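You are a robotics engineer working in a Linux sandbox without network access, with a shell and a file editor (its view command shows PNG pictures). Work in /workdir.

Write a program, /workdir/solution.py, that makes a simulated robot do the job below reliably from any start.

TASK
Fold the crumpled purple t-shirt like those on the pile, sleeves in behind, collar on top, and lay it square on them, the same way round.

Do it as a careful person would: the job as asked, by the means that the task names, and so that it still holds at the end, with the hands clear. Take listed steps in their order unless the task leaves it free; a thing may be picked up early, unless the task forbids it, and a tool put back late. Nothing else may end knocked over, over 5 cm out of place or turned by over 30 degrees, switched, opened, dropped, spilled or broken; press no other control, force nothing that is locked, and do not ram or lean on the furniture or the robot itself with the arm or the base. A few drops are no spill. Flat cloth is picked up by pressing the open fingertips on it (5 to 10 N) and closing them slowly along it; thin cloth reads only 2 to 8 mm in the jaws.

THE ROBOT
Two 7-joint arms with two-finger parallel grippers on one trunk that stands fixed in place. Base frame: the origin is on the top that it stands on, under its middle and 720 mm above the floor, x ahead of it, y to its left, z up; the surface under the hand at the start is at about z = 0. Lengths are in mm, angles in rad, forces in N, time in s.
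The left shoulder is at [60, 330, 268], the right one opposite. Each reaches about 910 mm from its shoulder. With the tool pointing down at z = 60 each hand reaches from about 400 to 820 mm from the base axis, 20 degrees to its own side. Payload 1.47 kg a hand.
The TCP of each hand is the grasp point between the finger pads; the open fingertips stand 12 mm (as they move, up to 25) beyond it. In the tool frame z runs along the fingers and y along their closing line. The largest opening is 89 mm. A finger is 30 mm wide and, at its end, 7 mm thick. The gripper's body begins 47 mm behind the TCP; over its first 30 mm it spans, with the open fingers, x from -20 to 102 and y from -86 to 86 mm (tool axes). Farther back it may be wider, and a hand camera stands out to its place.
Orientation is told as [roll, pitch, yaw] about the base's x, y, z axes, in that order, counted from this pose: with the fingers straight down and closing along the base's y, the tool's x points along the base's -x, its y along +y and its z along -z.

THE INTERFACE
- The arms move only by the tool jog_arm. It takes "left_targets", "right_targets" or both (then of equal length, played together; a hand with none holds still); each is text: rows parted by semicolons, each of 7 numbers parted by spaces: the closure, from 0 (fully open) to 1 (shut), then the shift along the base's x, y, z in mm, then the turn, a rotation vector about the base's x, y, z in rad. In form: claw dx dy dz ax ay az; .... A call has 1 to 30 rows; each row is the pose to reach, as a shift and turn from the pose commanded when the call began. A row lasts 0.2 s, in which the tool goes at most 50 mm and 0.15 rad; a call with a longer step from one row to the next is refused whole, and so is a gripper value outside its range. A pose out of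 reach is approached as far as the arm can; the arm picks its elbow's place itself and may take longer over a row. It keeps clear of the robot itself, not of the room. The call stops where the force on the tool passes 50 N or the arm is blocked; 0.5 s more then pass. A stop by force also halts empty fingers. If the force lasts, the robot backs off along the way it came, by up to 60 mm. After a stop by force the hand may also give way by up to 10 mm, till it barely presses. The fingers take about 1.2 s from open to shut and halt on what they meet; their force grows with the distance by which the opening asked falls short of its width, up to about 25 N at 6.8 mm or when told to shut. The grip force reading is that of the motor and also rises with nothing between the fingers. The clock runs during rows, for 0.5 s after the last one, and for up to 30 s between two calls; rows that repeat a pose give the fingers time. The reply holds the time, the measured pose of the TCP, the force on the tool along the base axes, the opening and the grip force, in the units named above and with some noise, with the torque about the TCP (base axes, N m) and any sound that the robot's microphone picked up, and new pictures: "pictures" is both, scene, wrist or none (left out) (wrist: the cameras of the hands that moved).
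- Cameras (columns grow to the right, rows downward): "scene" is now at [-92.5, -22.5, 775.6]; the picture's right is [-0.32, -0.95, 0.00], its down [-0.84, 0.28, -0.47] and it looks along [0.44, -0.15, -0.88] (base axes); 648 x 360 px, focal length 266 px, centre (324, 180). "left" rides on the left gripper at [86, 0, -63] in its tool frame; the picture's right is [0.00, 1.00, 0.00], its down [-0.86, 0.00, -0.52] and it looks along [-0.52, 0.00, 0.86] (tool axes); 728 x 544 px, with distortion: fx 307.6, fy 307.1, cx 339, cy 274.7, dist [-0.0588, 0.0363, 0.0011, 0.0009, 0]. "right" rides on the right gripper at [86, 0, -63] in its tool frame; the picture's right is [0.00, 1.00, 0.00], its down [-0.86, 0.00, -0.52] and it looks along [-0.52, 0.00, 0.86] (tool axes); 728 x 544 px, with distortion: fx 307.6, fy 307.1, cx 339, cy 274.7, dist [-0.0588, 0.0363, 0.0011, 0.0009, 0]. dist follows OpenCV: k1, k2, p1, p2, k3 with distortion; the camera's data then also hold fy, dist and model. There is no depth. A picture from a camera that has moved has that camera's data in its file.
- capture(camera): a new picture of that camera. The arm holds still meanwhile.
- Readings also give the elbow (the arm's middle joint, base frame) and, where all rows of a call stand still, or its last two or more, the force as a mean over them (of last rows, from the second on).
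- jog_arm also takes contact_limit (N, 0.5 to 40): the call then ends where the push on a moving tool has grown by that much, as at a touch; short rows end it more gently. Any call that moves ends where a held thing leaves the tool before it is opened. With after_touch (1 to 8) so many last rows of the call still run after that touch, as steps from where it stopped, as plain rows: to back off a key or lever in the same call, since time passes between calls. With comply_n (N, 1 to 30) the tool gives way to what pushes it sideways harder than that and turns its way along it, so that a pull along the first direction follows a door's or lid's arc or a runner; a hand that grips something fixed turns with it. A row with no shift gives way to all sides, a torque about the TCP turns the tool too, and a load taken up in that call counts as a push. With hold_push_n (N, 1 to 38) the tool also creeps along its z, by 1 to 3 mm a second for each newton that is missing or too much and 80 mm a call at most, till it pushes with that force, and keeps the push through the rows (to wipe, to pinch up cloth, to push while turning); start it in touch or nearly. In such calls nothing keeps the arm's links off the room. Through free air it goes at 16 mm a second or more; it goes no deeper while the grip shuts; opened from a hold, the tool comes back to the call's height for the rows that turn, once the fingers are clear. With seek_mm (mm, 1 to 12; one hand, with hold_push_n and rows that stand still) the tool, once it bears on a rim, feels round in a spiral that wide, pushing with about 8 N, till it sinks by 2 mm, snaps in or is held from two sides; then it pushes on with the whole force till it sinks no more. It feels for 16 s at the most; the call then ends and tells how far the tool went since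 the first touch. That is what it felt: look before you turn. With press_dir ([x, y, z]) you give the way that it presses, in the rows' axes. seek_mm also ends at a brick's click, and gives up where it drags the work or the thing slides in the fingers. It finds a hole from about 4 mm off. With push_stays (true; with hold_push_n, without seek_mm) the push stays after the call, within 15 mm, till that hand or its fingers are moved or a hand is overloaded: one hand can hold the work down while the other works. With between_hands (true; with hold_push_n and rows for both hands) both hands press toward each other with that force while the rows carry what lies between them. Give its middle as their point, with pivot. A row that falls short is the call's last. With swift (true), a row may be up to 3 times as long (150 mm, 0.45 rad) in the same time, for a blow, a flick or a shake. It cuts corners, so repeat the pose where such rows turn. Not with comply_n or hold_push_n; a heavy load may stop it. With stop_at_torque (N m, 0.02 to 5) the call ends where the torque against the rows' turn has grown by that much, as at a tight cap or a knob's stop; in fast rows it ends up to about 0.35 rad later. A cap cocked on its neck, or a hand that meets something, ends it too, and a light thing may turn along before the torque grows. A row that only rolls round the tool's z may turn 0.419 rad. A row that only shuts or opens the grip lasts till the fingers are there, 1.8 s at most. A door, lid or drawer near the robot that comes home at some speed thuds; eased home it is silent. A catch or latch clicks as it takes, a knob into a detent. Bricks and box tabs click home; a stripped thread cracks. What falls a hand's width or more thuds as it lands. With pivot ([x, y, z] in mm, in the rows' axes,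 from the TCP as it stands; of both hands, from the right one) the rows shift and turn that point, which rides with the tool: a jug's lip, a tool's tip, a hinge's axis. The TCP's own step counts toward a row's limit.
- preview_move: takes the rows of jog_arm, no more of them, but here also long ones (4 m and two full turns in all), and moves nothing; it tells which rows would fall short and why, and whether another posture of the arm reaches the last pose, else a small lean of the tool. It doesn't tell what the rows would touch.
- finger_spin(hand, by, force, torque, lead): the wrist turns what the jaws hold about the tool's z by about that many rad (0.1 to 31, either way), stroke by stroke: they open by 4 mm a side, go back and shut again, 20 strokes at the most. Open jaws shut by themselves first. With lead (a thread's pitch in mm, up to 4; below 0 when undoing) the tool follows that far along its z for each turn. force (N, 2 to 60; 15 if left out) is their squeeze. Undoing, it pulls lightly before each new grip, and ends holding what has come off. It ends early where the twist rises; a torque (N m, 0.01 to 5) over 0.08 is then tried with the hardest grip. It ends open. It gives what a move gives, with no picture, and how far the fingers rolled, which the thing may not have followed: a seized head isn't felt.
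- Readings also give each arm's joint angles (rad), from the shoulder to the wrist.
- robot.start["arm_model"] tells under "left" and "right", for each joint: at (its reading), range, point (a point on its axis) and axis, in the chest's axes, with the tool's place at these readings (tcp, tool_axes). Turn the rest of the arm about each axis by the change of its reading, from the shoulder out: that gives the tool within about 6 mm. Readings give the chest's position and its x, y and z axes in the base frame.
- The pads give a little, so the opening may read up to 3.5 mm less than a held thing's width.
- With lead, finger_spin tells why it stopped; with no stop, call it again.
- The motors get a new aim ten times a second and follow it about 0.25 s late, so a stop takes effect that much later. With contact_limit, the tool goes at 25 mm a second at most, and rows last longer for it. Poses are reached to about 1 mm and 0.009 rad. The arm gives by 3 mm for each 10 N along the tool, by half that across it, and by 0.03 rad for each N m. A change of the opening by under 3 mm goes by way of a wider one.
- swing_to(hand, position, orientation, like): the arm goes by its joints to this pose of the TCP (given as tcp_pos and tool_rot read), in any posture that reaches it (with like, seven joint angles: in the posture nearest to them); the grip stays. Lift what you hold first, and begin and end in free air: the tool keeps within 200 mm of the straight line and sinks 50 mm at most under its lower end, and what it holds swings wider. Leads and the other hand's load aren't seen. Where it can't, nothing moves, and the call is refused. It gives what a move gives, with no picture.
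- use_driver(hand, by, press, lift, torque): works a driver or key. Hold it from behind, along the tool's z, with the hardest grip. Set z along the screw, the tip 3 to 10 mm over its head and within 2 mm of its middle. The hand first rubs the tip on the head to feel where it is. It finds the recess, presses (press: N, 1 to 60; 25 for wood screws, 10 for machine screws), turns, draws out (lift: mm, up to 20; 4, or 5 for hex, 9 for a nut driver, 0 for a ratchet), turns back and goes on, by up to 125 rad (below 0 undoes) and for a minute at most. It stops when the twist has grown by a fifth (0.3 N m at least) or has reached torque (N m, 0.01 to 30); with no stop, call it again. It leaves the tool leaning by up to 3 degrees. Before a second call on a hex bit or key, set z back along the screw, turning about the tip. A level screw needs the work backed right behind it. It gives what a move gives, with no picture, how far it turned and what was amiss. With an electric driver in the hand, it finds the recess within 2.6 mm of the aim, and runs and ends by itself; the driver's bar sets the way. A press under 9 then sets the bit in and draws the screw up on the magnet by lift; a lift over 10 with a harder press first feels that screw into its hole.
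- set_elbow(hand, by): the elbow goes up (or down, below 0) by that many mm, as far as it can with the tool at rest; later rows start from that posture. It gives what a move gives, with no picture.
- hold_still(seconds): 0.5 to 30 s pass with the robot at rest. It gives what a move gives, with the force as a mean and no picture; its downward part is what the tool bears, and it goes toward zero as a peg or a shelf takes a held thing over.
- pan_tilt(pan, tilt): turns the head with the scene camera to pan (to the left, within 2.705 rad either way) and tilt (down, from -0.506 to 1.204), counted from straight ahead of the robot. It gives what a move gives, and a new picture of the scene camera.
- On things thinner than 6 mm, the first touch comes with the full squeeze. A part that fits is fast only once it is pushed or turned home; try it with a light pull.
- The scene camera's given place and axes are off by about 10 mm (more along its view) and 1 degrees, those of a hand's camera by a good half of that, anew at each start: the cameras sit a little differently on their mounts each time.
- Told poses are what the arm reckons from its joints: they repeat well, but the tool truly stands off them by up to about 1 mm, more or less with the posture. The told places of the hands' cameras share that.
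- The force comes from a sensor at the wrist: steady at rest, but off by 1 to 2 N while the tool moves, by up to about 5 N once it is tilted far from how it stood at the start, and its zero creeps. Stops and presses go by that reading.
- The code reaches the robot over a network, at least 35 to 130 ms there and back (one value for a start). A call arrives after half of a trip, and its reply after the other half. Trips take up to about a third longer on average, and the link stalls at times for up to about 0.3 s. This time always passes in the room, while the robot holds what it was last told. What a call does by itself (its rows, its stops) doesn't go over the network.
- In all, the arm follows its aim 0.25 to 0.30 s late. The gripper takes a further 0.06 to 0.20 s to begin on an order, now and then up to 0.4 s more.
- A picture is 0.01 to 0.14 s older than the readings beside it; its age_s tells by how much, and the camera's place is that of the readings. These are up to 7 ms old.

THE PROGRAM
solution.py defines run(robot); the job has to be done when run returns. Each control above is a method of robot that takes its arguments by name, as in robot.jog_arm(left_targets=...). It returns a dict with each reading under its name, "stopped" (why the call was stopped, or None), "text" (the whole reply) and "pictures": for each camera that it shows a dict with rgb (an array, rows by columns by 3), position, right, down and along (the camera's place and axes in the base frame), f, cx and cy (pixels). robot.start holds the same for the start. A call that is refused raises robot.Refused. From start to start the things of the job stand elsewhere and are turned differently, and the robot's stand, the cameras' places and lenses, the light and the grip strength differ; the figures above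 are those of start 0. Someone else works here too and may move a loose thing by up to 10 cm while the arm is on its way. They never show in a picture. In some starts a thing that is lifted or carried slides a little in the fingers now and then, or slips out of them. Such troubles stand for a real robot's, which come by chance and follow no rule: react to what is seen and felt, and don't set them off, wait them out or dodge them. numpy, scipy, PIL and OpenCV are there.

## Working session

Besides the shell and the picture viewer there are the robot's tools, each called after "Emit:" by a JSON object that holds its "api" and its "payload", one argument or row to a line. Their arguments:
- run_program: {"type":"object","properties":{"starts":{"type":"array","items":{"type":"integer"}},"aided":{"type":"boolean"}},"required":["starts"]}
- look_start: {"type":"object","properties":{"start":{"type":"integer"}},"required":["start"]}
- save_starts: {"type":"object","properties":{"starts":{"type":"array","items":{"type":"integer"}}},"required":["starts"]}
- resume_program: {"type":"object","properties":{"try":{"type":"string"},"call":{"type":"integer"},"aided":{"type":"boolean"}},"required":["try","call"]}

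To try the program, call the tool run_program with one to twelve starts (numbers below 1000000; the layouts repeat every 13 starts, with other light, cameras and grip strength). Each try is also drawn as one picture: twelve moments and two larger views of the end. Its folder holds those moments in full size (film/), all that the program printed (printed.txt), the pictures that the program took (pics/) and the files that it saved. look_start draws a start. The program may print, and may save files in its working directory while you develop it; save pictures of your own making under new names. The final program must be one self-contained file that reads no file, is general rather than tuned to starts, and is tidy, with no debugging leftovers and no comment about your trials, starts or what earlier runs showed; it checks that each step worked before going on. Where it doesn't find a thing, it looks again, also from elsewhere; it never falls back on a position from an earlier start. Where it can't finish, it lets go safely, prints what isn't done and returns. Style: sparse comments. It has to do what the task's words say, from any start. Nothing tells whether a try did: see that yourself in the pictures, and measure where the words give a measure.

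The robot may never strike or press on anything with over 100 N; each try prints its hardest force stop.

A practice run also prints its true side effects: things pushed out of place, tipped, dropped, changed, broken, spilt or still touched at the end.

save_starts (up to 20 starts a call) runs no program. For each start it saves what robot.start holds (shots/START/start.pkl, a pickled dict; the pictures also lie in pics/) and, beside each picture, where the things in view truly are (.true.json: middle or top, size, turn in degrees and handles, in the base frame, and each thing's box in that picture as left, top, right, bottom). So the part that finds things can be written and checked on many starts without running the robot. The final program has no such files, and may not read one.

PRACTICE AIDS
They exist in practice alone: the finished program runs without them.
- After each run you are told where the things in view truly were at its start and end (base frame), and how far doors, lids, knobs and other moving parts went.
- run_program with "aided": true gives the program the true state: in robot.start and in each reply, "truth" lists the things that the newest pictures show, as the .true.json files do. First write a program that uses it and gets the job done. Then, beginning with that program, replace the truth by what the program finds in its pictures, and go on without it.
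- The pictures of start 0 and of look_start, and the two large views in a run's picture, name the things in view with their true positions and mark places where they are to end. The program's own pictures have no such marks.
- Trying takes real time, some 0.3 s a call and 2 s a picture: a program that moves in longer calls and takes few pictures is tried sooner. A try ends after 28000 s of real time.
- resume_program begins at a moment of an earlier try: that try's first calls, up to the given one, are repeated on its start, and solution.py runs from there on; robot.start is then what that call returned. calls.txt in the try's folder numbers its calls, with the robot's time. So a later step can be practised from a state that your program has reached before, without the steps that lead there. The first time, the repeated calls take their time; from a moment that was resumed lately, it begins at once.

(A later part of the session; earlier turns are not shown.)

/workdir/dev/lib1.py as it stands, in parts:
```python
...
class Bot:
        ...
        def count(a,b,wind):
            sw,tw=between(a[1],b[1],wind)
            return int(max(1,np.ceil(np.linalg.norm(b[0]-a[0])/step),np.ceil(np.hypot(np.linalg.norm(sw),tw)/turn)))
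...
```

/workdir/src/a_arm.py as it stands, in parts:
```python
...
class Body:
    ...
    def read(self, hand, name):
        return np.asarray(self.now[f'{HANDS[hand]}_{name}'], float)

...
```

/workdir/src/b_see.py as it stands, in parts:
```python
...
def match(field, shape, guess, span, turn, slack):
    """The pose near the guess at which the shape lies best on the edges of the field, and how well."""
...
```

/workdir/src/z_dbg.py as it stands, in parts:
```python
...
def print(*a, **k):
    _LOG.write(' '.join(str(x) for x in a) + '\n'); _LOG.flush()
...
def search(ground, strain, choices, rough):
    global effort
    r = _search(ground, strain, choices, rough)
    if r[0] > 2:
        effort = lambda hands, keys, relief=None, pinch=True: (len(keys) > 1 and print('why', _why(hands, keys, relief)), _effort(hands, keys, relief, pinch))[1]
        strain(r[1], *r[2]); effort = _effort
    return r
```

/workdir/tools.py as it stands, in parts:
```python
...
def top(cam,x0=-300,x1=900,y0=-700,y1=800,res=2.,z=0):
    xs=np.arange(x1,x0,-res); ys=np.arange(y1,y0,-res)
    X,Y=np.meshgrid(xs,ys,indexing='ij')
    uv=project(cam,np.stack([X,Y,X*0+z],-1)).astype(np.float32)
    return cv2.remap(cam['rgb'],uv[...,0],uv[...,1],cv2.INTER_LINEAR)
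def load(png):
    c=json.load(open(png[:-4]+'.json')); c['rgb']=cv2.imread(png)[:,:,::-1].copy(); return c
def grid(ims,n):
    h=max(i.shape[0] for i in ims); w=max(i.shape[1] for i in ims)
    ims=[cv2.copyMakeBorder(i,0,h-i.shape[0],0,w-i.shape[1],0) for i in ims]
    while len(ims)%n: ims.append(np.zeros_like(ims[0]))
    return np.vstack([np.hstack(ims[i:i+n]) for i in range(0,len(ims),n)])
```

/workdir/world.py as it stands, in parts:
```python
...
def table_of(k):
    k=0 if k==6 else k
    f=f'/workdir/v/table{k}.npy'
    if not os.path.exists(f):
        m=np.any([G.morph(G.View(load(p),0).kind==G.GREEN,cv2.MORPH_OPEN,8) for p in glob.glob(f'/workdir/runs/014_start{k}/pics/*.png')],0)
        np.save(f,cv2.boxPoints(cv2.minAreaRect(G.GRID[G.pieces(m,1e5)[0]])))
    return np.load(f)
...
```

```bash
cd /workdir && cat mont.py; cat tv.py; ls runs/015_start2/pics | head -30; cat runs/015_start2/log.txt | grep -v '^#\|taken' | cut -c1-230 | head -120
```

```text
import sys,glob,os
from tools import *
# mont.py out cols scale glob...
out,n,sc=sys.argv[1],int(sys.argv[2]),float(sys.argv[3])
ims=[]
for g in sys.argv[4:]:
    for f in sorted(glob.glob(g)):
        im=cv2.imread(f)
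        if im is None: continue
        im=cv2.resize(im,None,fx=sc,fy=sc,interpolation=cv2.INTER_AREA)
        p=f.split('/'); lab=(p[1].replace('start','s') if len(p)>2 else '')+' '+p[-1][:-4]
        cv2.putText(im,lab,(3,14),0,0.45,(0,0,0),3); cv2.putText(im,lab,(3,14),0,0.45,(0,255,255),1)
        ims.append(im)
cv2.imwrite(out,grid(ims,n)); print(len(ims))
import sys,glob
from tools import *
# tv.py out cols x0 x1 y0 y1 res z globs : rectified views with 50 mm ticks
out,n=sys.argv[1],int(sys.argv[2]); x0,x1,y0,y1,res,z=map(float,sys.argv[3:9]); ims=[]
for g in sys.argv[9:]:
    for f in sorted(glob.glob(g)):
        im=top(load(f),x0,x1,y0,y1,res,z)[:,:,::-1].copy()
        for x in np.arange(np.ceil(x0/100)*100,x1,100):
            for y in np.arange(np.ceil(y0/100)*100,y1,100):
                cv2.drawMarker(im,(int((y1-y)/res),int((x1-x)/res)),(255,255,255),0,5)
        p=f.split('/'); lab=p[1].replace('start','s')+' '+p[-1][:-4]
        cv2.putText(im,lab,(3,14),0,0.45,(0,0,0),3); cv2.putText(im,lab,(3,14),0,0.45,(0,255,255),1)
        ims.append(im)
cv2.imwrite(out,grid(ims,n)); print(len(ims))
000_left.json
000_left.png
000_right.json
000_right.png
000_scene.json
000_scene.png
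005_scene.json
005_scene.png
006_scene.json
006_scene.png
008_left.json
008_left.png
009_right.json
009_right.png
012_left.json
012_left.png
015_left.json
015_left.png
020_right.json
020_right.png
023_right.json
023_right.png
030_left.json
030_left.png
033_left.json
033_left.png
037_left.json
037_left.png
051_left.json
051_left.png
   truth {'own_corners': [[424.0, 213.0, 1.0], [436.0, 191.0, 2.0], [426.0, 107.0, 1.0], [534.0, 262.0, 1.0]], 'neck': [520.0, 127.0, 2.0], 'lies_open': 0.21, 'top_z': 70.0, 'corners': [[367.0, 87.0, 13.0], [554.0, 79.0, 2.0], [53
   truth pile [278.0, 427.0, 31.0] -134.0
   truth pile [279.0, 432.0, 10.0] -136.0
   truth {'own_corners': [[424.0, 213.0, 1.0], [436.0, 191.0, 2.0], [426.0, 107.0, 1.0], [534.0, 262.0, 1.0]], 'neck': [520.0, 127.0, 2.0], 'lies_open': 0.21, 'top_z': 70.0, 'corners': [[367.0, 87.0, 13.0], [554.0, 79.0, 2.0], [53
   truth pile [278.0, 427.0, 31.0] -134.0
   truth pile [279.0, 432.0, 10.0] -136.0
   truth {'own_corners': [[424.0, 213.0, 1.0], [436.0, 191.0, 2.0], [426.0, 107.0, 1.0], [534.0, 262.0, 1.0]], 'neck': [520.0, 127.0, 2.0], 'lies_open': 0.21, 'top_z': 70.0, 'corners': [[367.0, 87.0, 13.0], [554.0, 79.0, 2.0], [53
   truth pile [278.0, 427.0, 31.0] -134.0
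   truth pile [279.0, 432.0, 10.0] -136.0
   truth {'own_corners': [[424.0, 213.0, 1.0], [436.0, 191.0, 2.0], [426.0, 107.0, 1.0], [534.0, 262.0, 1.0]], 'neck': [520.0, 127.0, 2.0], 'lies_open': 0.21, 'top_z': 70.0, 'corners': [[367.0, 87.0, 13.0], [554.0, 79.0, 2.0], [53
   truth pile [278.0, 427.0, 31.0] -134.0
   truth pile [279.0, 432.0, 10.0] -136.0
   truth {'own_corners': [[424.0, 213.0, 1.0], [436.0, 191.0, 2.0], [426.0, 107.0, 1.0], [534.0, 262.0, 1.0]], 'neck': [520.0, 127.0, 2.0], 'lies_open': 0.21, 'top_z': 70.0, 'corners': [[367.0, 87.0, 13.0], [554.0, 79.0, 2.0], [53
   truth pile [278.0, 427.0, 31.0] -134.0
   truth {'own_corners': [[424.0, 213.0, 1.0], [436.0, 191.0, 2.0], [426.0, 107.0, 1.0], [534.0, 262.0, 1.0]], 'neck': [520.0, 127.0, 2.0], 'lies_open': 0.21, 'top_z': 70.0, 'corners': [[367.0, 87.0, 13.0], [554.0, 79.0, 2.0], [53
   truth pile [278.0, 427.0, 31.0] -134.0
   truth pile [279.0, 432.0, 10.0] -136.0
   truth {'own_corners': [[424.0, 213.0, 1.0], [436.0, 191.0, 2.0], [426.0, 107.0, 1.0], [534.0, 262.0, 1.0]], 'neck': [520.0, 127.0, 2.0], 'lies_open': 0.21, 'top_z': 70.0, 'corners': [[367.0, 87.0, 13.0], [554.0, 79.0, 2.0], [53
   truth pile [278.0, 427.0, 31.0] -134.0
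   truth pile [279.0, 432.0, 10.0] -136.0
   truth {'own_corners': [[424.0, 213.0, 1.0], [436.0, 191.0, 2.0], [426.0, 107.0, 1.0], [534.0, 262.0, 1.0]], 'neck': [520.0, 127.0, 2.0], 'lies_open': 0.21, 'top_z': 70.0, 'corners': [[367.0, 87.0, 13.0], [554.0, 79.0, 2.0], [53
   truth pile [278.0, 427.0, 31.0] -134.0
   truth pile [279.0, 432.0, 10.0] -136.0
mount_errors [[-0.07 -0.01  0.14 -0.52 -2.65 12.05]
 [-0.4  -0.28 -0.3   3.93 -0.72  0.99]]
   truth {'own_corners': [[424.0, 213.0, 1.0], [436.0, 191.0, 2.0], [426.0, 107.0, 1.0], [534.0, 262.0, 1.0]], 'neck': [520.0, 127.0, 2.0], 'lies_open': 0.21, 'top_z': 70.0, 'corners': [[367.0, 87.0, 13.0], [554.0, 79.0, 2.0], [53
   truth pile [278.0, 427.0, 31.0] -134.0
   truth pile [279.0, 432.0, 10.0] -136.0
   truth {'own_corners': [[424.0, 213.0, 1.0], [436.0, 191.0, 2.0], [426.0, 107.0, 1.0], [534.0, 262.0, 1.0]], 'neck': [520.0, 127.0, 2.0], 'lies_open': 0.21, 'top_z': 70.0, 'corners': [[367.0, 87.0, 13.0], [554.0, 79.0, 2.0], [53
   truth pile [278.0, 427.0, 31.0] -134.0
   truth pile [279.0, 432.0, 10.0] -136.0
shoulders 0.9444444444444444 0.5370370370370371 16 37548
search 0.10 ground 0.03 [586. 314.] 45 [5.73 0.   0.  ]
search 0.64 ground 0.00 [518. 257.] 74 [1.02 0.4  0.  ]
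   truth {'own_corners': [[424.0, 213.0, 1.0], [436.0, 191.0, 2.0], [426.0, 107.0, 1.0], [534.0, 262.0, 1.0]], 'neck': [520.0, 127.0, 2.0], 'lies_open': 0.21, 'top_z': 70.0, 'corners': [[367.0, 87.0, 13.0], [554.0, 79.0, 2.0], [53
   truth pile [278.0, 427.0, 31.0] -134.0
   truth pile [279.0, 432.0, 10.0] -136.0
   truth {'own_corners': [[393.0, 101.0, 2.0], [194.0, 42.0, 2.0], [280.0, -50.0, 6.0], [590.0, 316.0, 4.0]], 'neck': [448.0, 123.0, 3.0], 'lies_open': 0.42, 'top_z': 39.0, 'corners': [[177.0, 1.0, 7.0], [307.0, -60.0, 5.0], [594.
   truth pile [278.0, 427.0, 31.0] -134.0
   truth pile [279.0, 432.0, 10.0] -136.0
shoulders 1.0 0.2037037037037037 0 77316
search 0.20 ground 0.02 [260. -53.] -141 [ 1.   -1.57 -1.57]
   truth {'own_corners': [[393.0, 101.0, 2.0], [194.0, 42.0, 2.0], [280.0, -50.0, 6.0], [590.0, 316.0, 4.0]], 'neck': [448.0, 123.0, 3.0], 'lies_open': 0.42, 'top_z': 39.0, 'corners': [[177.0, 1.0, 7.0], [307.0, -60.0, 5.0], [594.
   truth pile [278.0, 427.0, 31.0] -134.0
   truth pile [279.0, 432.0, 10.0] -136.0
   truth {'own_corners': [[423.0, 25.0, 2.0], [440.0, -273.0, 5.0], [589.0, 9.0, 10.0], [88.0, 130.0, 5.0]], 'neck': [367.0, 166.0, 4.0], 'lies_open': 0.65, 'top_z': 34.0, 'corners': [[420.0, -286.0, 14.0], [596.0, -3.0, 2.0], [32
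half -269.5776735349084 37.92718416643063 3.9673378698504678 -226.8771827187728 305.75736226593625 -232.75147721764586 307.8320091970738
shoulders 1.0 0.0 0 119968
dock (np.float32(2.0921984), [(1, np.float64(270.0)), (0, np.float64(60.0))])
search 0.64 ground 0.05 [ 426. -190.] -8 [-1.    3.14  3.14 -1.   -1.    3.14  3.14]
   truth {'own_corners': [[423.0, 25.0, 2.0], [440.0, -273.0, 5.0], [589.0, 9.0, 10.0], [88.0, 130.0, 5.0]], 'neck': [367.0, 166.0, 4.0], 'lies_open': 0.65, 'top_z': 34.0, 'corners': [[420.0, -286.0, 14.0], [596.0, -3.0, 2.0], [32
   truth pile [278.0, 427.0, 31.0] -134.0
   truth pile [279.0, 432.0, 10.0] -136.0
   truth {'own_corners': [[405.0, -53.0, 2.0], [331.0, -352.0, 8.0], [149.0, -335.0, 157.0], [181.0, 18.0, 168.0]], 'neck': [261.0, -164.0, 221.0], 'lies_open': 0.38, 'top_z': 260.0, 'corners': [[150.0, -342.0, 142.0], [326.0, -35
hems [(np.float64(-0.018992495944664203), np.float64(-39.590858246948514))]
   >> right hand out of reach, approached as far as the arm can: row 4 (row 4: the arm would meet the robot's body; short by 15.0 mm and 0.07 rad)
a move fell short
search 1.37 ground 0.06 [ 317. -302.] -99 [-1.73  0.    0.  ]
   truth {'own_corners': [[416.0, 210.0, 10.0], [404.0, 62.0, 6.0], [350.0, -248.0, 2.0], [333.0, 100.0, 19.0]], 'neck': [382.0, -172.0, 12.0], 'lies_open': 0.35, 'top_z': 43.0, 'corners': [[305.0, -318.0, 17.0], [314.0, -316.0, 2
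   truth pile [278.0, 427.0, 31.0] -134.0
   truth pile [279.0, 432.0, 10.0] -136.0
shoulders 1.0 0.24074074074074073 5 62944
search 0.45 ground 0.02 [258.  84.] 141 [-1.   -1.57 -1.57]
   truth {'own_corners': [[416.0, 210.0, 10.0], [404.0, 62.0, 6.0], [350.0, -248.0, 2.0], [333.0, 100.0, 19.0]], 'neck': [382.0, -172.0, 12.0], 'lies_open': 0.35, 'top_z': 43.0, 'corners': [[305.0, -318.0, 17.0], [314.0, -316.0, 2
   truth pile [278.0, 427.0, 31.0] -134.0
   truth pile [279.0, 432.0, 10.0] -136.0
   truth {'own_corners': [[416.0, 318.0, 2.0], [476.0, -4.0, 8.0], [137.0, -174.0, 4.0], [419.0, -38.0, 1.0]], 'neck': [139.0, -66.0, 2.0], 'lies_open': 0.49, 'top_z': 38.0, 'corners': [[75.0, -123.0, 15.0], [144.0, -175.0, 8.0], 
shoulders 1.0 0.3888888888888889 5 90040
search 0.32 ground 0.04 [253. -67.] -141 [ 1.   -1.57 -1.57]
   truth {'own_corners': [[416.0, 318.0, 2.0], [476.0, -4.0, 8.0], [137.0, -174.0, 4.0], [419.0, -38.0, 1.0]], 'neck': [139.0, -66.0, 2.0], 'lies_open': 0.49, 'top_z': 38.0, 'corners': [[75.0, -123.0, 15.0], [144.0, -175.0, 8.0], 
   truth pile [278.0, 427.0, 31.0] -134.0
   truth pile [279.0, 432.0, 10.0] -136.0
   truth {'own_corners': [[73.0, 151.0, 2.0], [389.0, 82.0, 13.0], [433.0, -283.0, 14.0], [409.0, 192.0, 2.0]], 'neck': [487.0, -82.0, 2.0], 'lies_open': 0.6, 'top_z': 29.0, 'corners': [[413.0, -300.0, 13.0], [503.0, -139.0, 3.0],
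   truth pile [278.0, 427.0, 31.0] -134.0
   truth pile [279.0, 432.0, 10.0] -136.0
shoulders 1.0 0.12962962962962962 1 109388
search 0.37 ground 0.03 [260.  93.] 140 [-1.   -1.57 -1.57]
   truth {'own_corners': [[73.0, 151.0, 2.0], [389.0, 82.0, 13.0], [433.0, -283.0, 14.0], [409.0, 192.0, 2.0]], 'neck': [487.0, -82.0, 2.0], 'lies_open': 0.6, 'top_z': 29.0, 'corners': [[413.0, -300.0, 13.0], [503.0, -139.0, 3.0],
   truth pile [278.0, 427.0, 31.0] -134.0
   truth pile [279.0, 432.0, 10.0] -136.0
   truth {'own_corners': [[607.0, 15.0, 2.0], [365.0, -221.0, 9.0], [126.0, -103.0, 16.0], [416.0, 272.0, 14.0]], 'neck': [292.0, 33.0, 6.0], 'lies_open': 0.67, 'top_z': 33.0, 'corners': [[95.0, -88.0, 18.0], [359.0, -226.0, 3.0],
   truth {'own_corners': [[607.0, 15.0, 2.0], [365.0, -221.0, 9.0], [126.0, -103.0, 16.0], [416.0, 272.0, 14.0]], 'neck': [292.0, 33.0, 6.0], 'lies_open': 0.67, 'top_z': 33.0, 'corners': [[95.0, -88.0, 18.0], [359.0, -226.0, 3.0],
   truth {'own_corners': [[607.0, 15.0, 2.0], [365.0, -221.0, 9.0], [126.0, -103.0, 16.0], [416.0, 272.0, 14.0]], 'neck': [292.0, 33.0, 6.0], 'lies_open': 0.67, 'top_z': 33.0, 'corners': [[95.0, -88.0, 18.0], [359.0, -226.0, 3.0],
   truth pile [278.0, 427.0, 31.0] -134.0
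   truth pile [279.0, 432.0, 10.0] -136.0
shoulders 1.0 0.4444444444444444 4 123908
search 0.13 ground 0.06 [ 567. -176.] -82 [4.72 0.   0.  ]
search 0.11 ground 0.04 [621. 112.] 59 [1.58 0.   0.  ]
   truth {'own_corners': [[607.0, 15.0, 2.0], [365.0, -221.0, 9.0], [126.0, -103.0, 16.0], [416.0, 272.0, 14.0]], 'neck': [292.0, 33.0, 6.0], 'lies_open': 0.67, 'top_z': 33.0, 'corners': [[95.0, -88.0, 18.0], [359.0, -226.0, 3.0],
   truth {'own_corners': [[637.0, 118.0, 11.0], [541.0, -103.0, 2.0], [282.0, -304.0, 4.0], [469.0, -113.0, 1.0]], 'neck': [417.0, -271.0, 5.0], 'lies_open': 0.41, 'top_z': 35.0, 'corners': [[266.0, -279.0, 14.0], [293.0, -312.0, 
   truth pile [278.0, 427.0, 31.0] -134.0
   truth pile [279.0, 432.0, 10.0] -136.0
shoulders 1.0 0.14814814814814814 3 74900
search 0.27 ground 0.02 [290.  64.] 136 [ 1.   -1.57 -1.57]
   truth {'own_corners': [[637.0, 118.0, 11.0], [541.0, -103.0, 2.0], [282.0, -304.0, 4.0], [469.0, -113.0, 1.0]], 'neck': [417.0, -271.0, 5.0], 'lies_open': 0.41, 'top_z': 35.0, 'corners': [[266.0, -279.0, 14.0], [293.0, -312.0, 
   truth {'own_corners': [[483.0, 261.0, 18.0], [469.0, -57.0, 11.0], [107.0, -144.0, 15.0], [556.0, -63.0, 7.0]], 'neck': [312.0, -169.0, 3.0], 'lies_open': 0.59, 'top_z': 29.0, 'corners': [[88.0, -122.0, 22.0], [259.0, -191.0, 2
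   truth pile [278.0, 427.0, 31.0] -134.0
   truth pile [279.0, 432.0, 10.0] -136.0
shoulders 0.9814814814814815 0.12962962962962962 2 108152
search 0.39 ground 0.02 [260.  96.] 141 [ 1.   -1.57 -1.57]
   truth {'own_corners': [[483.0, 261.0, 18.0], [469.0, -57.0, 11.0], [107.0, -144.0, 15.0], [556.0, -63.0, 7.0]], 'neck': [312.0, -169.0, 3.0], 'lies_open': 0.59, 'top_z': 29.0, 'corners': [[88.0, -122.0, 22.0], [259.0, -191.0, 2
   truth pile [278.0, 427.0, 31.0] -134.0
   truth pile [279.0, 432.0, 10.0] -136.0
   truth {'own_corners': [[422.0, 296.0, 20.0], [339.0, -4.0, 12.0], [243.0, -164.0, 8.0], [403.0, -37.0, 21.0]], 'neck': [146.0, -100.0, 15.0], 'lies_open': 0.38, 'top_z': 34.0, 'corners': [[89.0, -96.0, 12.0], [228.0, -186.0, 12
shoulders 1.0 0.5740740740740741 28 69512
search 0.49 ground 0.04 [258. -83.] -141 [ 1.   -1.57 -1.57]
   truth {'own_corners': [[422.0, 296.0, 20.0], [339.0, -4.0, 12.0], [243.0, -164.0, 8.0], [403.0, -37.0, 21.0]], 'neck': [146.0, -100.0, 15.0], 'lies_open': 0.38, 'top_z': 34.0, 'corners': [[89.0, -96.0, 12.0], [228.0, -186.0, 12
   truth pile [278.0, 427.0, 31.0] -134.0
   truth pile [279.0, 432.0, 10.0] -136.0
   truth {'own_corners': [[88.0, 128.0, 15.0], [330.0, -79.0, 19.0], [452.0, -271.0, 7.0], [399.0, -57.0, 19.0]], 'neck': [410.0, -215.0, 2.0], 'lies_open': 0.27, 'top_z': 43.0, 'corners': [[406.0, -310.0, 16.0], [462.0, -271.0, 4
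   truth pile [278.0, 427.0, 31.0] -134.0
   truth pile [279.0, 432.0, 10.0] -136.0
shoulders 1.0 0.46296296296296297 25 49572
search 0.14 ground 0.04 [ 358. -163.] -104 [5.28 0.   0.  ]
search 0.12 ground 0.07 [430. 163.] 80 [5.28 0.   0.  ]
   truth {'own_corners': [[88.0, 128.0, 15.0], [330.0, -79.0, 19.0], [452.0, -271.0, 7.0], [399.0, -57.0, 19.0]], 'neck': [410.0, -215.0, 2.0], 'lies_open': 0.27, 'top_z': 43.0, 'corners': [[406.0, -310.0, 16.0], [462.0, -271.0, 4
   truth {'own_corners': [[398.0, -108.0, 9.0], [336.0, -275.0, 1.0], [337.0, -312.0, 11.0], [441.0, 173.0, 15.0]], 'neck': [329.0, -66.0, 11.0], 'lies_open': 0.38, 'top_z': 43.0, 'corners': [[332.0, -328.0, 11.0], [474.0, -250.0,
   truth pile [278.0, 427.0, 31.0] -134.0
   truth pile [279.0, 432.0, 10.0] -136.0
shoulders 1.0 0.2037037037037037 5 68684
```

View /workdir/runs/015_start12/film.png

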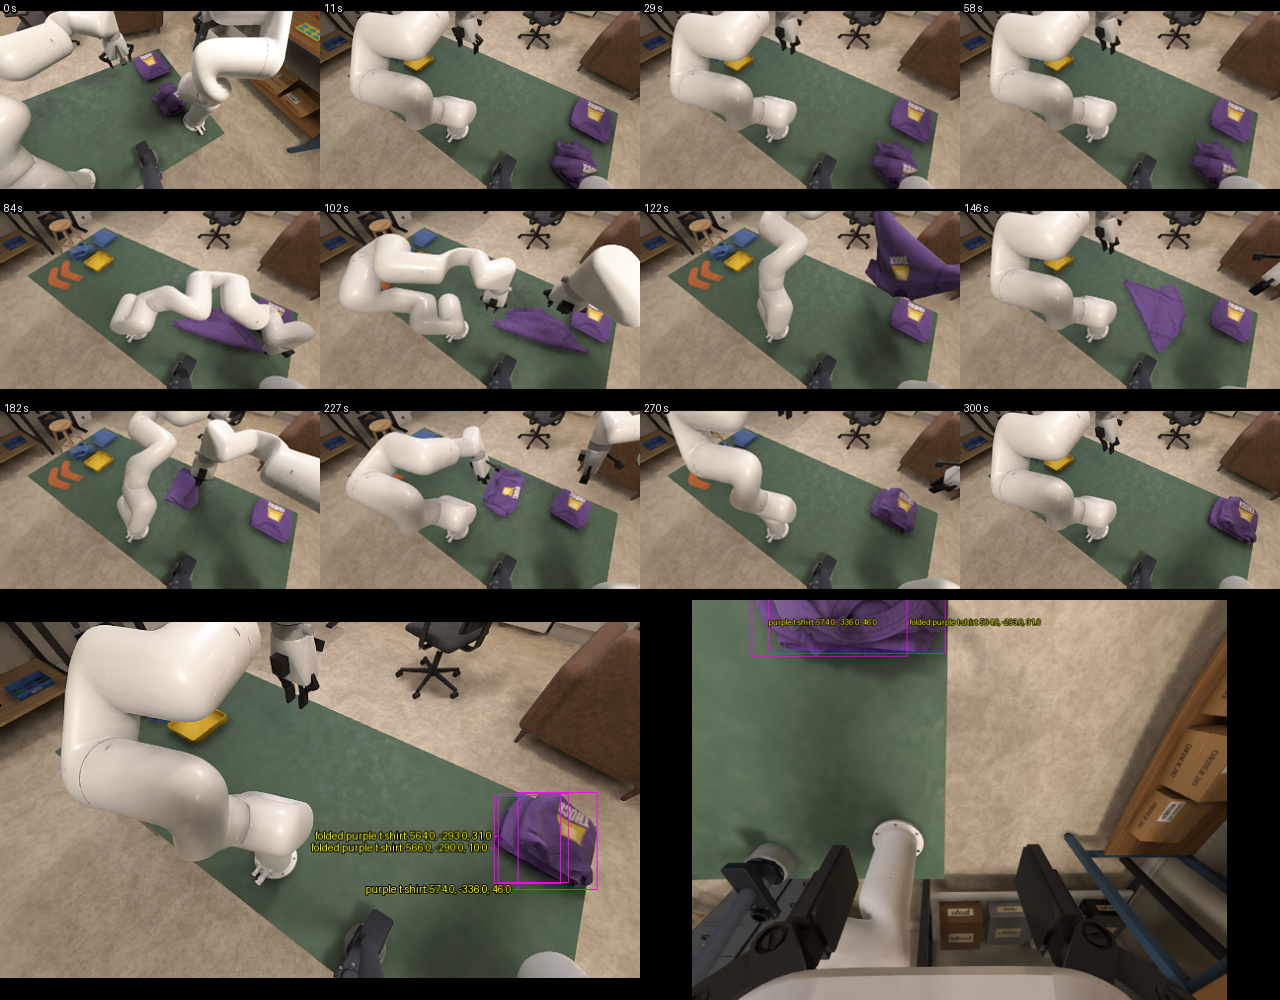

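```bash
cd /workdir && cat tools.py | head -50; cat > rounds.py <<'E'
import sys,re,glob
from tools import *
# rounds.py out run start [first n]: the rectified picture that each round started from
out,run=sys.argv[1],sys.argv[2]; ims=[]
first=int(sys.argv[4]) if len(sys.argv)>4 else 0; N=int(sys.argv[5]) if len(sys.argv)>5 else 99
for k in sys.argv[3].split(','):
    d=f'runs/{run}_start{k}'; L=open(d+'/log.txt').read().split('\n'); n=0; last=None; r=0; mid=None; got=[]
    calls=open(d+'/calls.txt').read().split('\n')
    pics=sorted(glob.glob(d+'/pics/*.png'))
    for i,l in enumerate(L):
        m=re.match(r'#(\d+)',l)
        if m: n=int(m.group(1))
        if '>> taken' in l: n+=1
        m=re.search(r"own_corners': (\[\[.*?\]\]).*neck': (\[.*?\])",l)
        if m: cs=np.array(eval(m.group(1))); neck=eval(m.group(2))
        if re.match('shoulders|half',l) and n!=last:
            last=n; f=[p for p in pics if int(p.split('/')[-1][:3])<=n][-1]
            got.append((f,cs,neck,l))
    for f,cs,neck,l in got[first:first+N]:
        c=cs[:,:2].mean(0); R=370; res=2.6
        im=top(load(f),c[0]-R,c[0]+R,c[1]-R,c[1]+R,res,6)[:,:,::-1].copy()
        for p,t in zip([*cs,neck],'HHSSN'):
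            cv2.putText(im,t,(int((c[1]+R-p[1])/res)-4,int((c[0]+R-p[0])/res)+4),0,0.4,(255,255,255),1)
        cv2.putText(im,f's{k} '+f.split('/')[-1][:3],(3,14),0,0.45,(0,255,255),1); ims.append(im)
cv2.imwrite(out,grid(ims,6)); print(len(ims))
E
python rounds.py v/a.png 015 2; python rounds.py v/b.png 015 9
```

```text
import numpy as np, cv2, pickle, json
def project(cam,P):
    P=np.asarray(P,float); d=P-np.asarray(cam['position'])
    x=d@np.asarray(cam['right']); y=d@np.asarray(cam['down']); z=d@np.asarray(cam['along'])
    zz=np.maximum(z,1e-6); x=x/zz; y=y/zz
    ok=z>1
    if 'dist' in cam:
        k1,k2,p1,p2,k3=cam['dist']; r2=x*x+y*y; ok&=r2<3
        q=1+k1*r2+k2*r2*r2+k3*r2**3
        x,y=x*q+2*p1*x*y+p2*(r2+2*x*x), y*q+p1*(r2+2*y*y)+2*p2*x*y
    u=cam['f']*x+cam['cx']; v=cam.get('fy',cam['f'])*y+cam['cy']
    return np.stack([np.where(ok,u,-1e4),np.where(ok,v,-1e4)],-1)
def top(cam,x0=-300,x1=900,y0=-700,y1=800,res=2.,z=0):
    xs=np.arange(x1,x0,-res); ys=np.arange(y1,y0,-res)
    X,Y=np.meshgrid(xs,ys,indexing='ij')
    uv=project(cam,np.stack([X,Y,X*0+z],-1)).astype(np.float32)
    return cv2.remap(cam['rgb'],uv[...,0],uv[...,1],cv2.INTER_LINEAR)
def load(png):
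    c=json.load(open(png[:-4]+'.json')); c['rgb']=cv2.imread(png)[:,:,::-1].copy(); return c
def grid(ims,n):
    h=max(i.shape[0] for i in ims); w=max(i.shape[1] for i in ims)
    ims=[cv2.copyMakeBorder(i,0,h-i.shape[0],0,w-i.shape[1],0) for i in ims]
    while len(ims)%n: ims.append(np.zeros_like(ims[0]))
    return np.vstack([np.hstack(ims[i:i+n]) for i in range(0,len(ims),n)])
24
24
```

View /workdir/v/a.png

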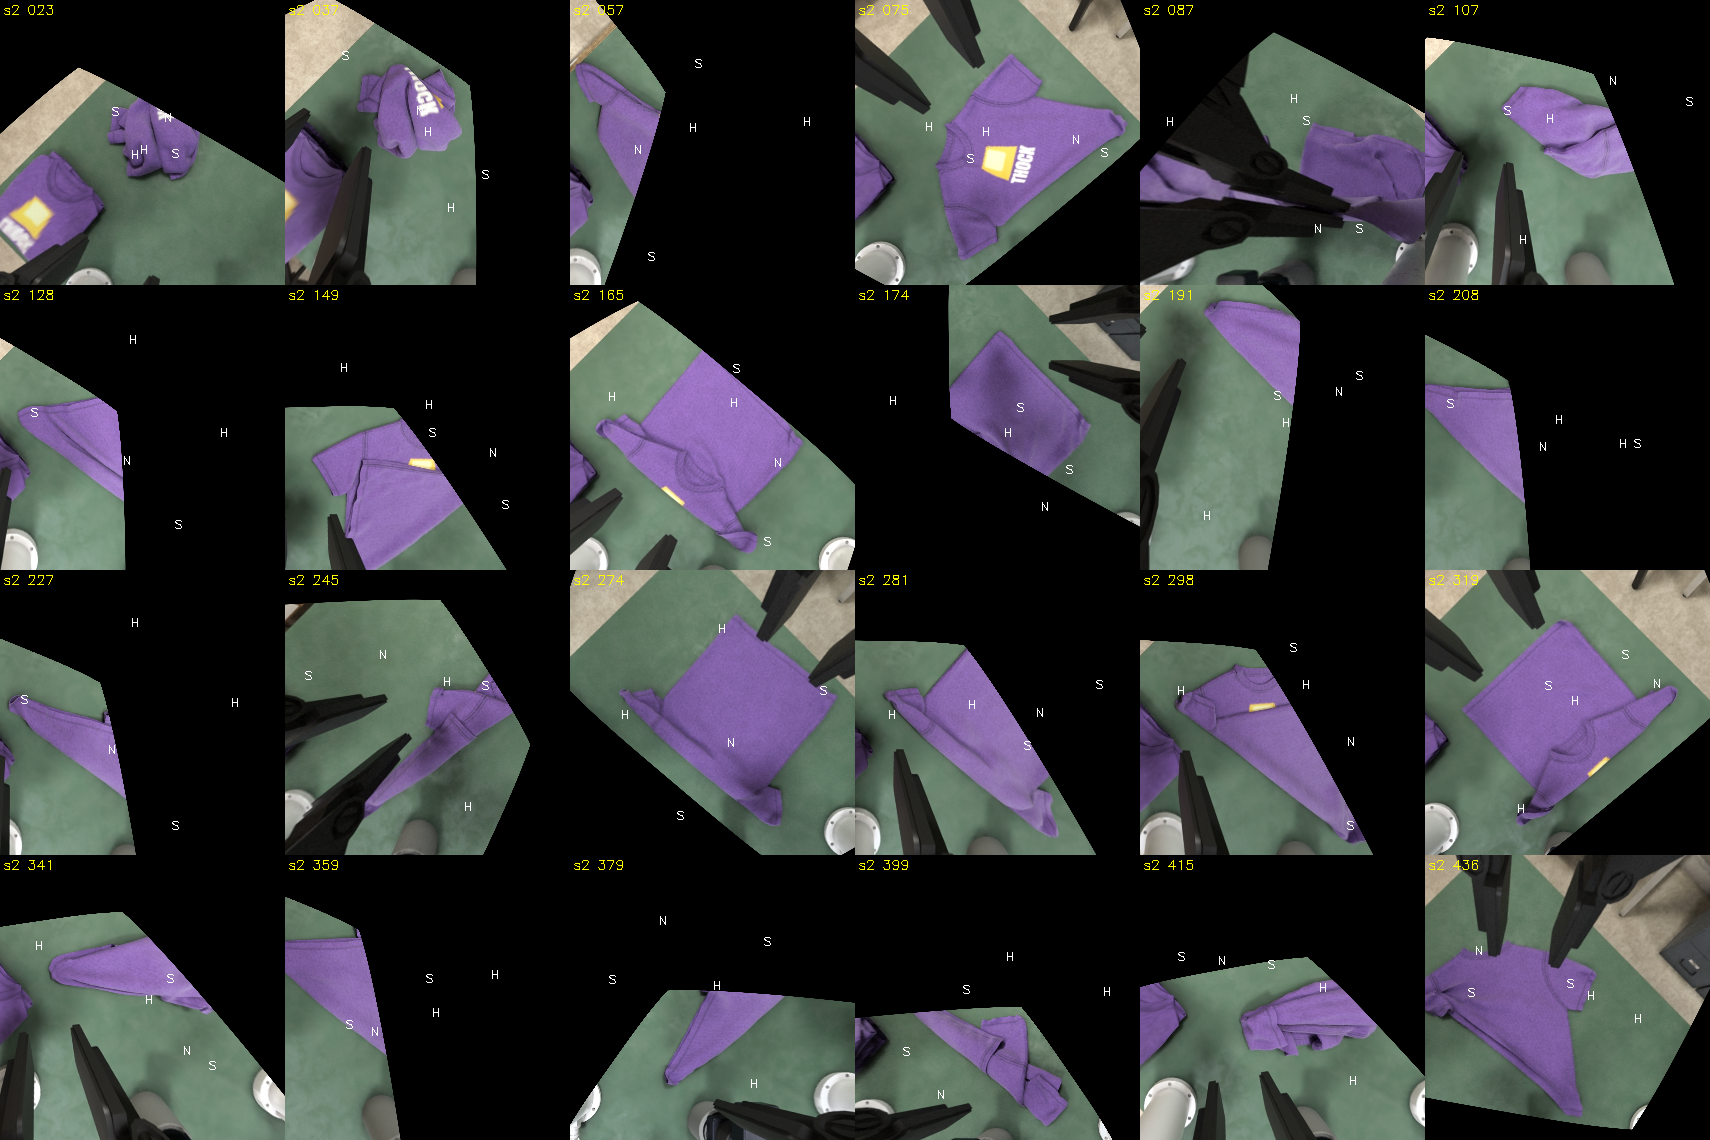

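View /workdir/v/b.png

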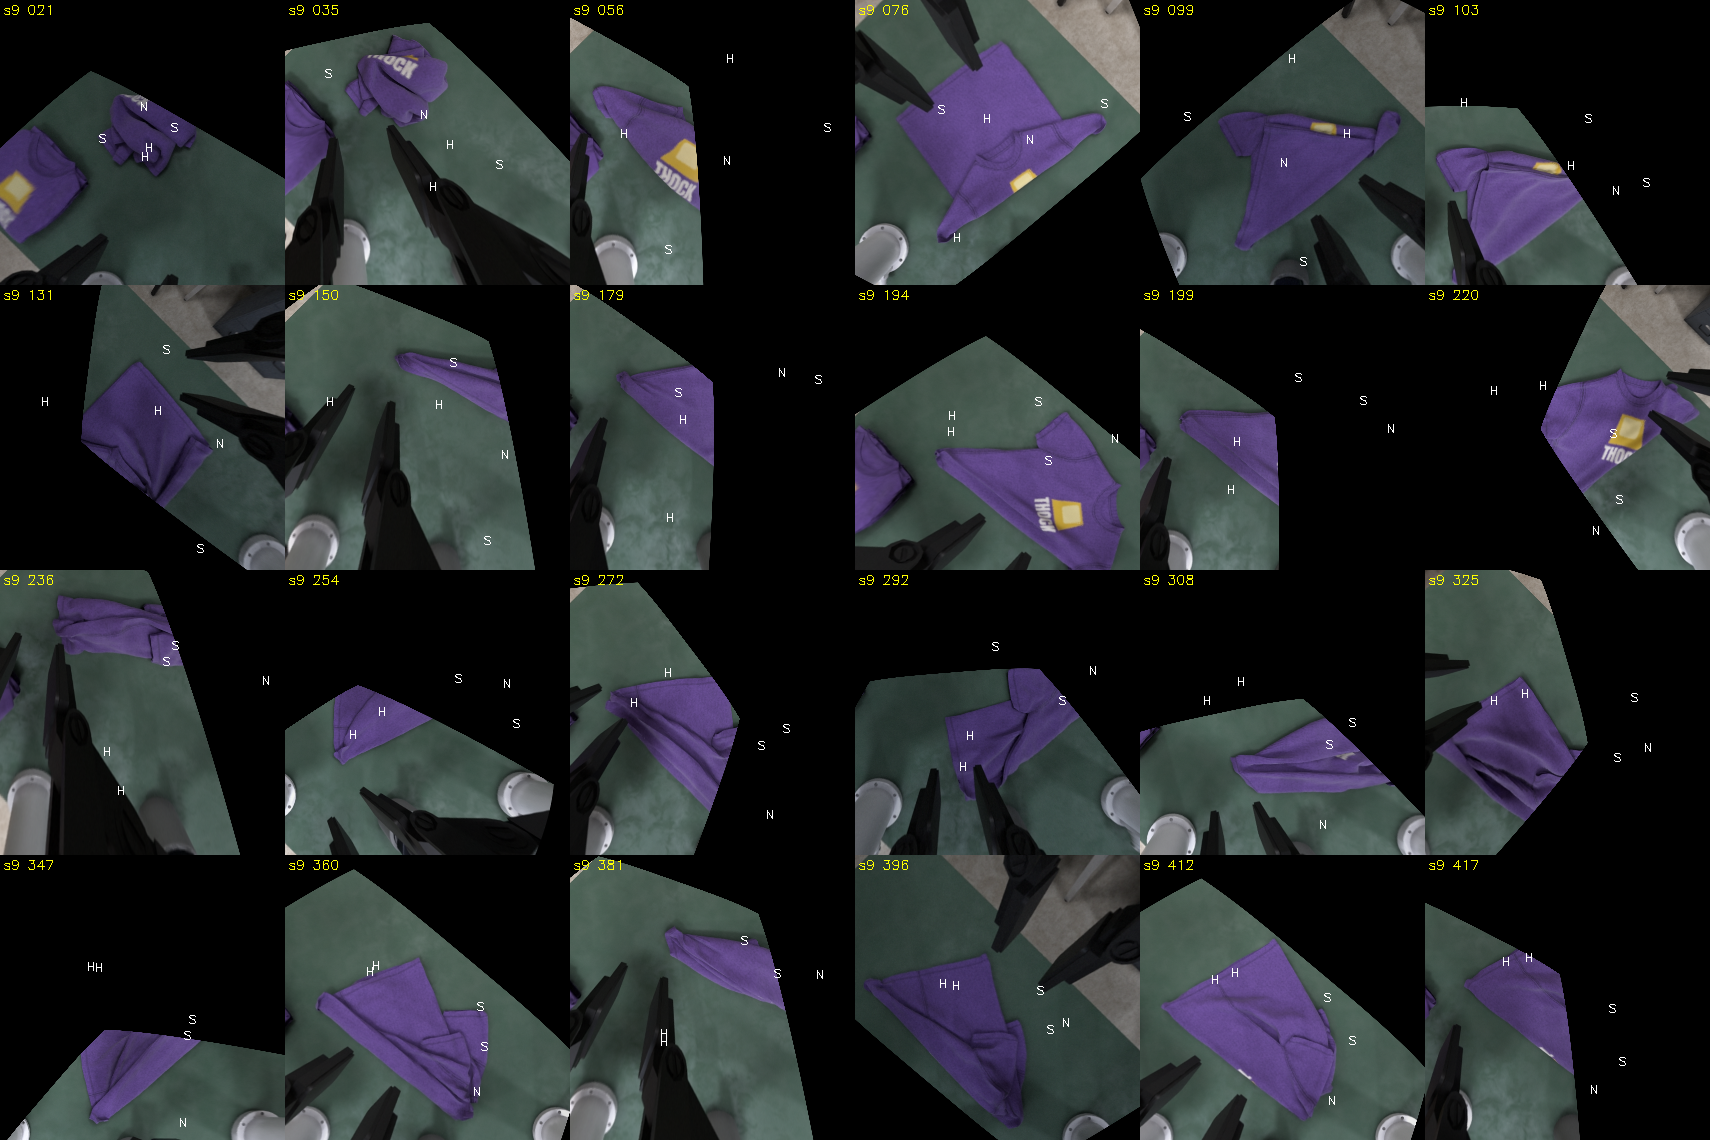

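```bash
cd /workdir && head -12 runs/015_start2/calls.txt | cut -c1-150; grep -c capture runs/015_start2/calls.txt; grep -c taken runs/015_start2/log.txt; python - <<'E'
s=open('rounds.py').read()
s=s.replace("""        m=re.match(r'#(\\d+)',l)
        if m: n=int(m.group(1))
        if '>> taken' in l: n+=1
""","""        if '>> taken' in l: n=caps.pop(0)
""").replace("    for i,l in enumerate(L):","    caps=[int(re.search(r'\\d+',c).group()) for c in calls if 'capture' in c]\n    for i,l in enumerate(L):")
s=s.replace("if int(p.split('/')[-1][:3])<=n][-1]","if int(p.split('/')[-1][:3])<=n+0][-1]")
open('rounds.py','w').write(s)
E
grep capture runs/015_start2/calls.txt | head -12 | cut -c1-60
```

```text
1 3.4 s swing_to
2 5.5 s swing_to
3 7.5 s swing_to
4 9.2 s pan_tilt
5 11.2 s pan_tilt
6 13.2 s jog_arm
7 13.3 s capture
8 13.5 s capture
9 16.3 s swing_to
10 16.4 s capture
11 21.3 s swing_to
12 21.5 s capture
63
63
7 13.3 s capture
8 13.5 s capture
10 16.4 s capture
12 21.5 s capture
16 28.5 s capture
18 33.8 s capture
23 49.1 s capture
26 53.5 s capture
29 58.0 s capture
39 88.3 s capture
44 97.7 s capture
57 136.2 s capture
```

```bash
cd /workdir && python - <<'E'
s=open('rounds.py').read()
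s=s.replace("caps=[int(re.search(r'\\d+',c).group()) for c in calls if 'capture' in c]","nums=[int(p.split('/')[-1][:3]) for p in pics if 'scene' not in p]; caps=[x for x in nums if nums.count(x)==1]")
open('rounds.py','w').write(s)
E
python rounds.py v/a.png 015 2; python rounds.py v/b.png 015 9
```

```text
24
24
```

View /workdir/v/a.png

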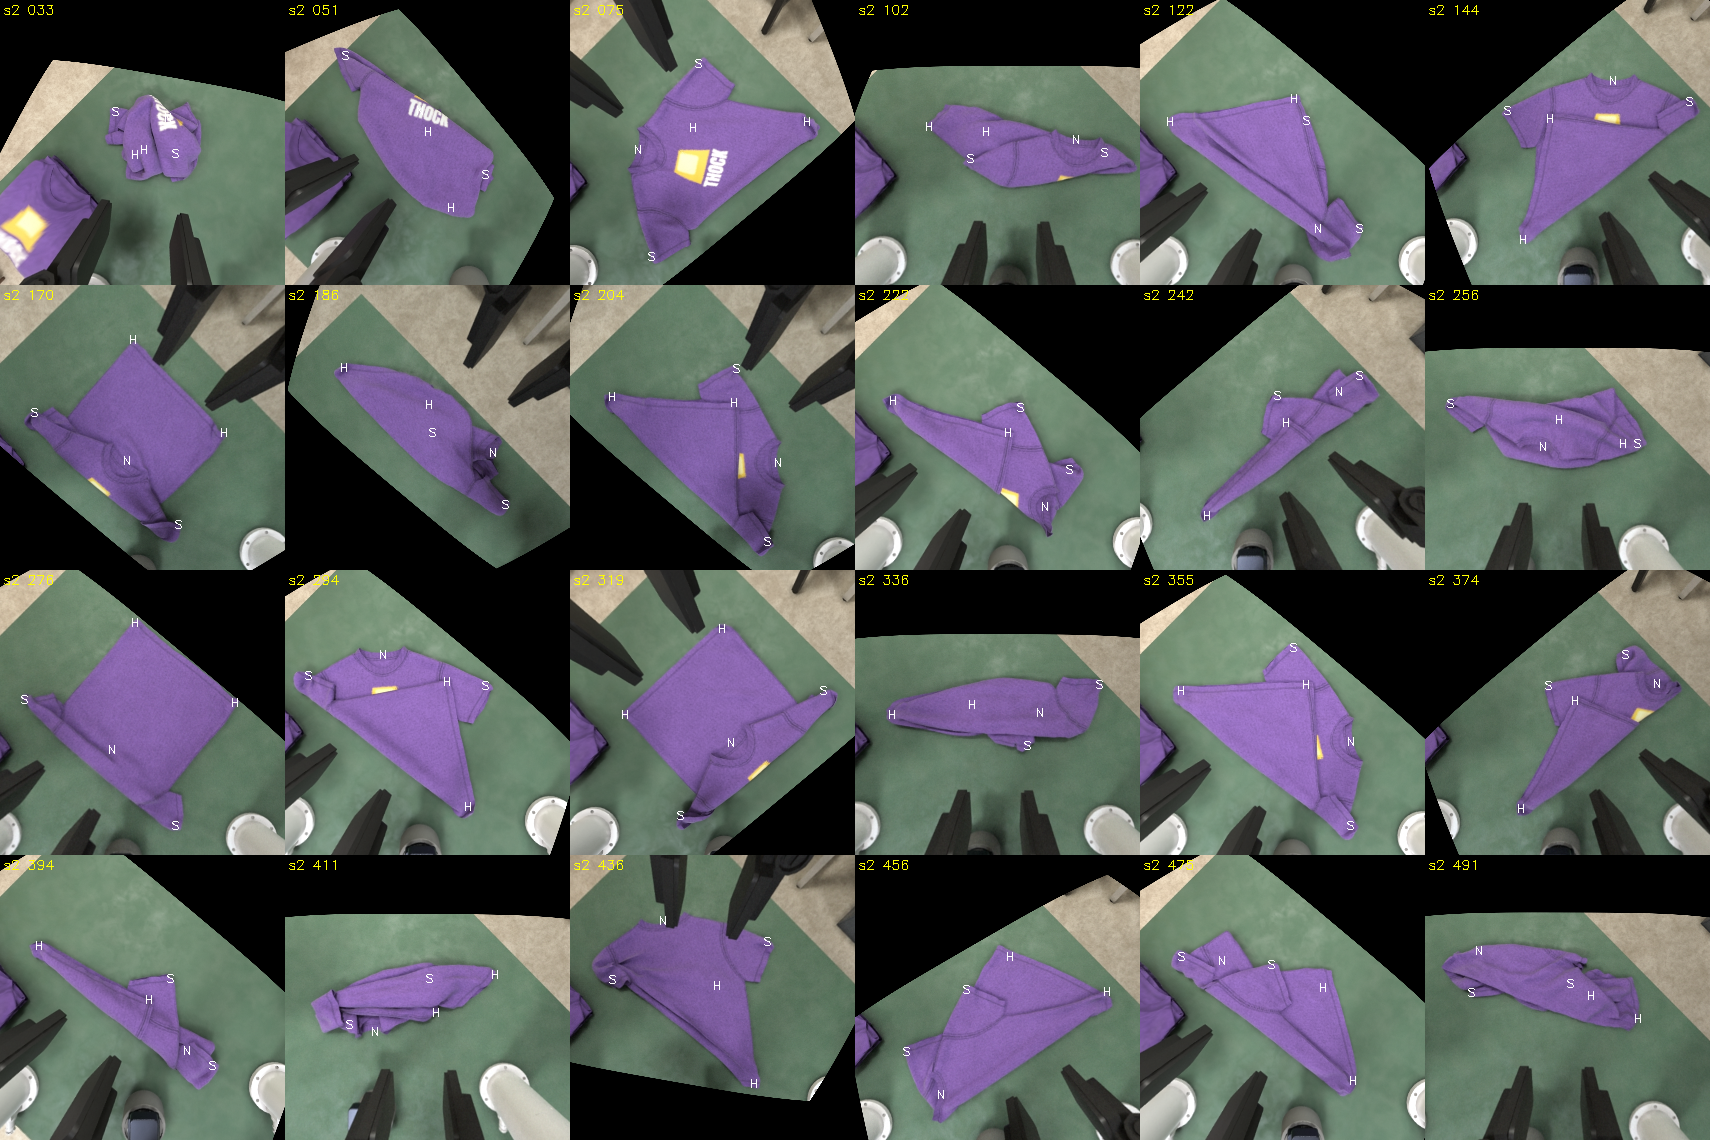

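View /workdir/v/b.png

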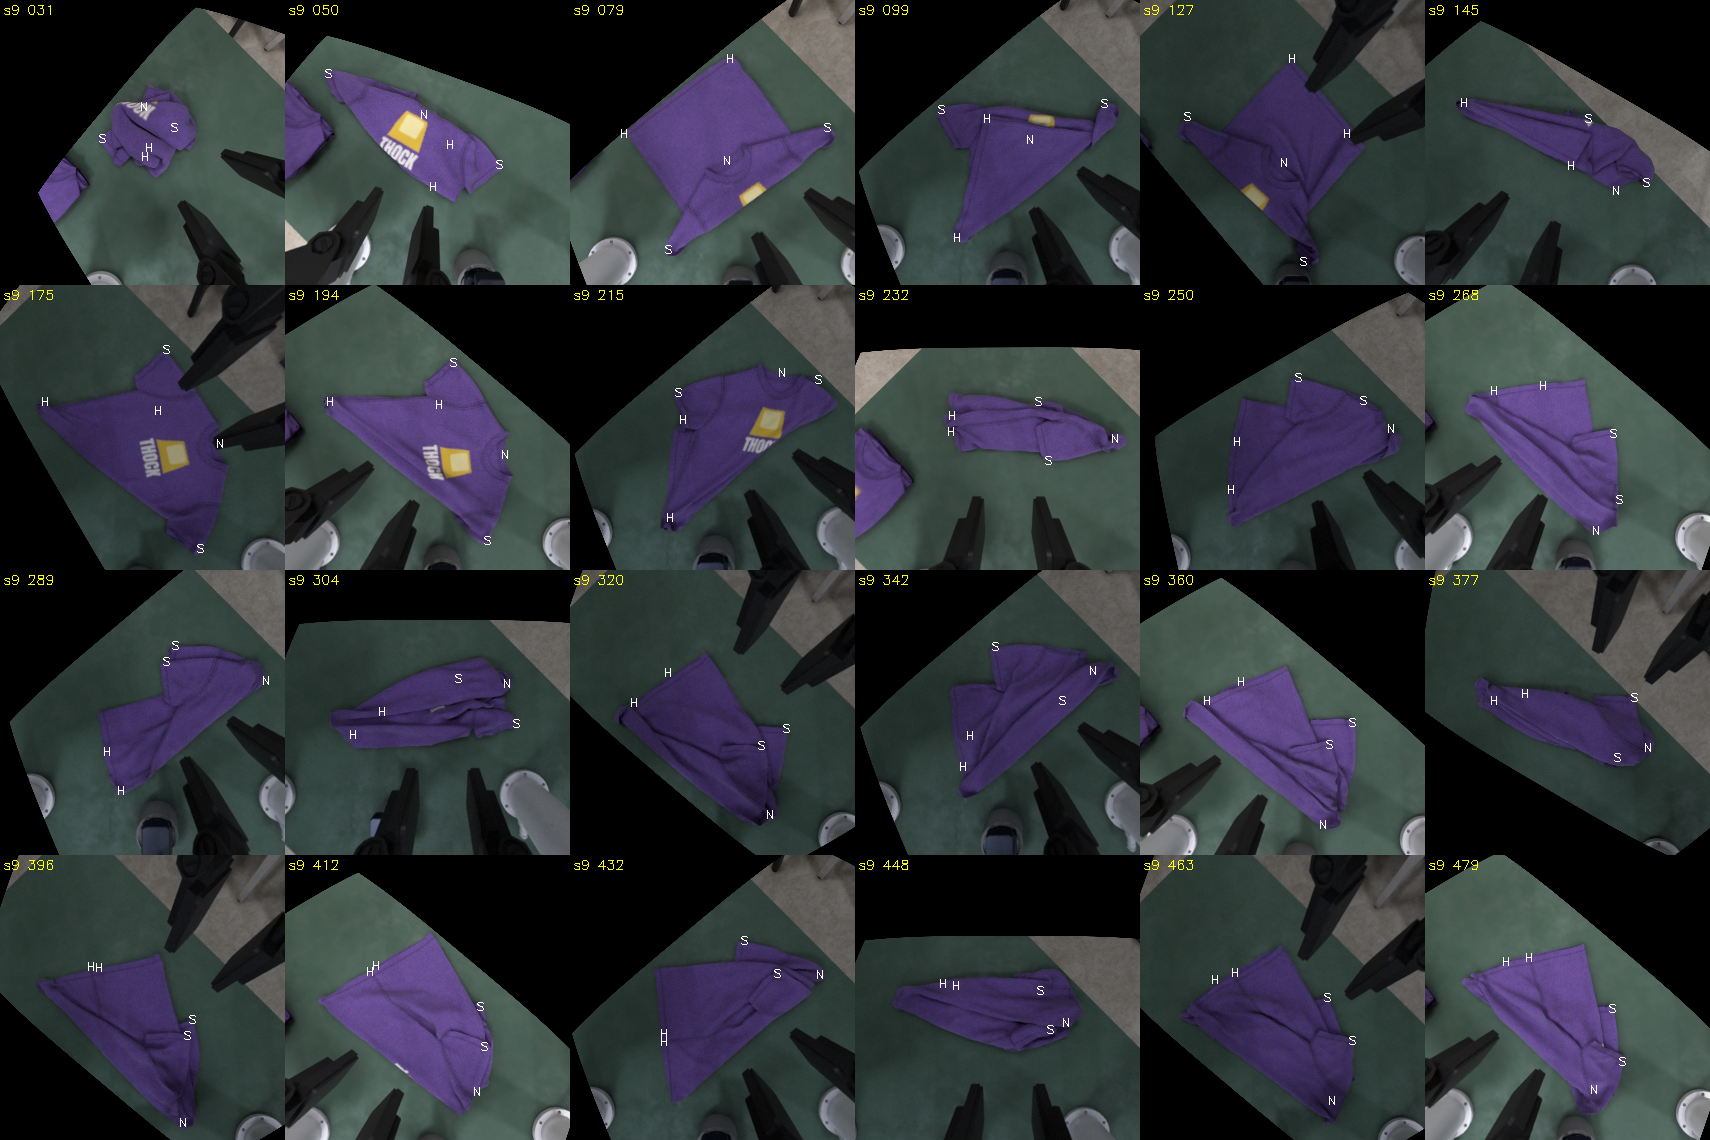

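```bash
cd /workdir && python rounds.py v/a.png 015 0,1,4,12 0 12; python rounds.py v/b.png 015 5,7 0 12
```

```text
30
24
```

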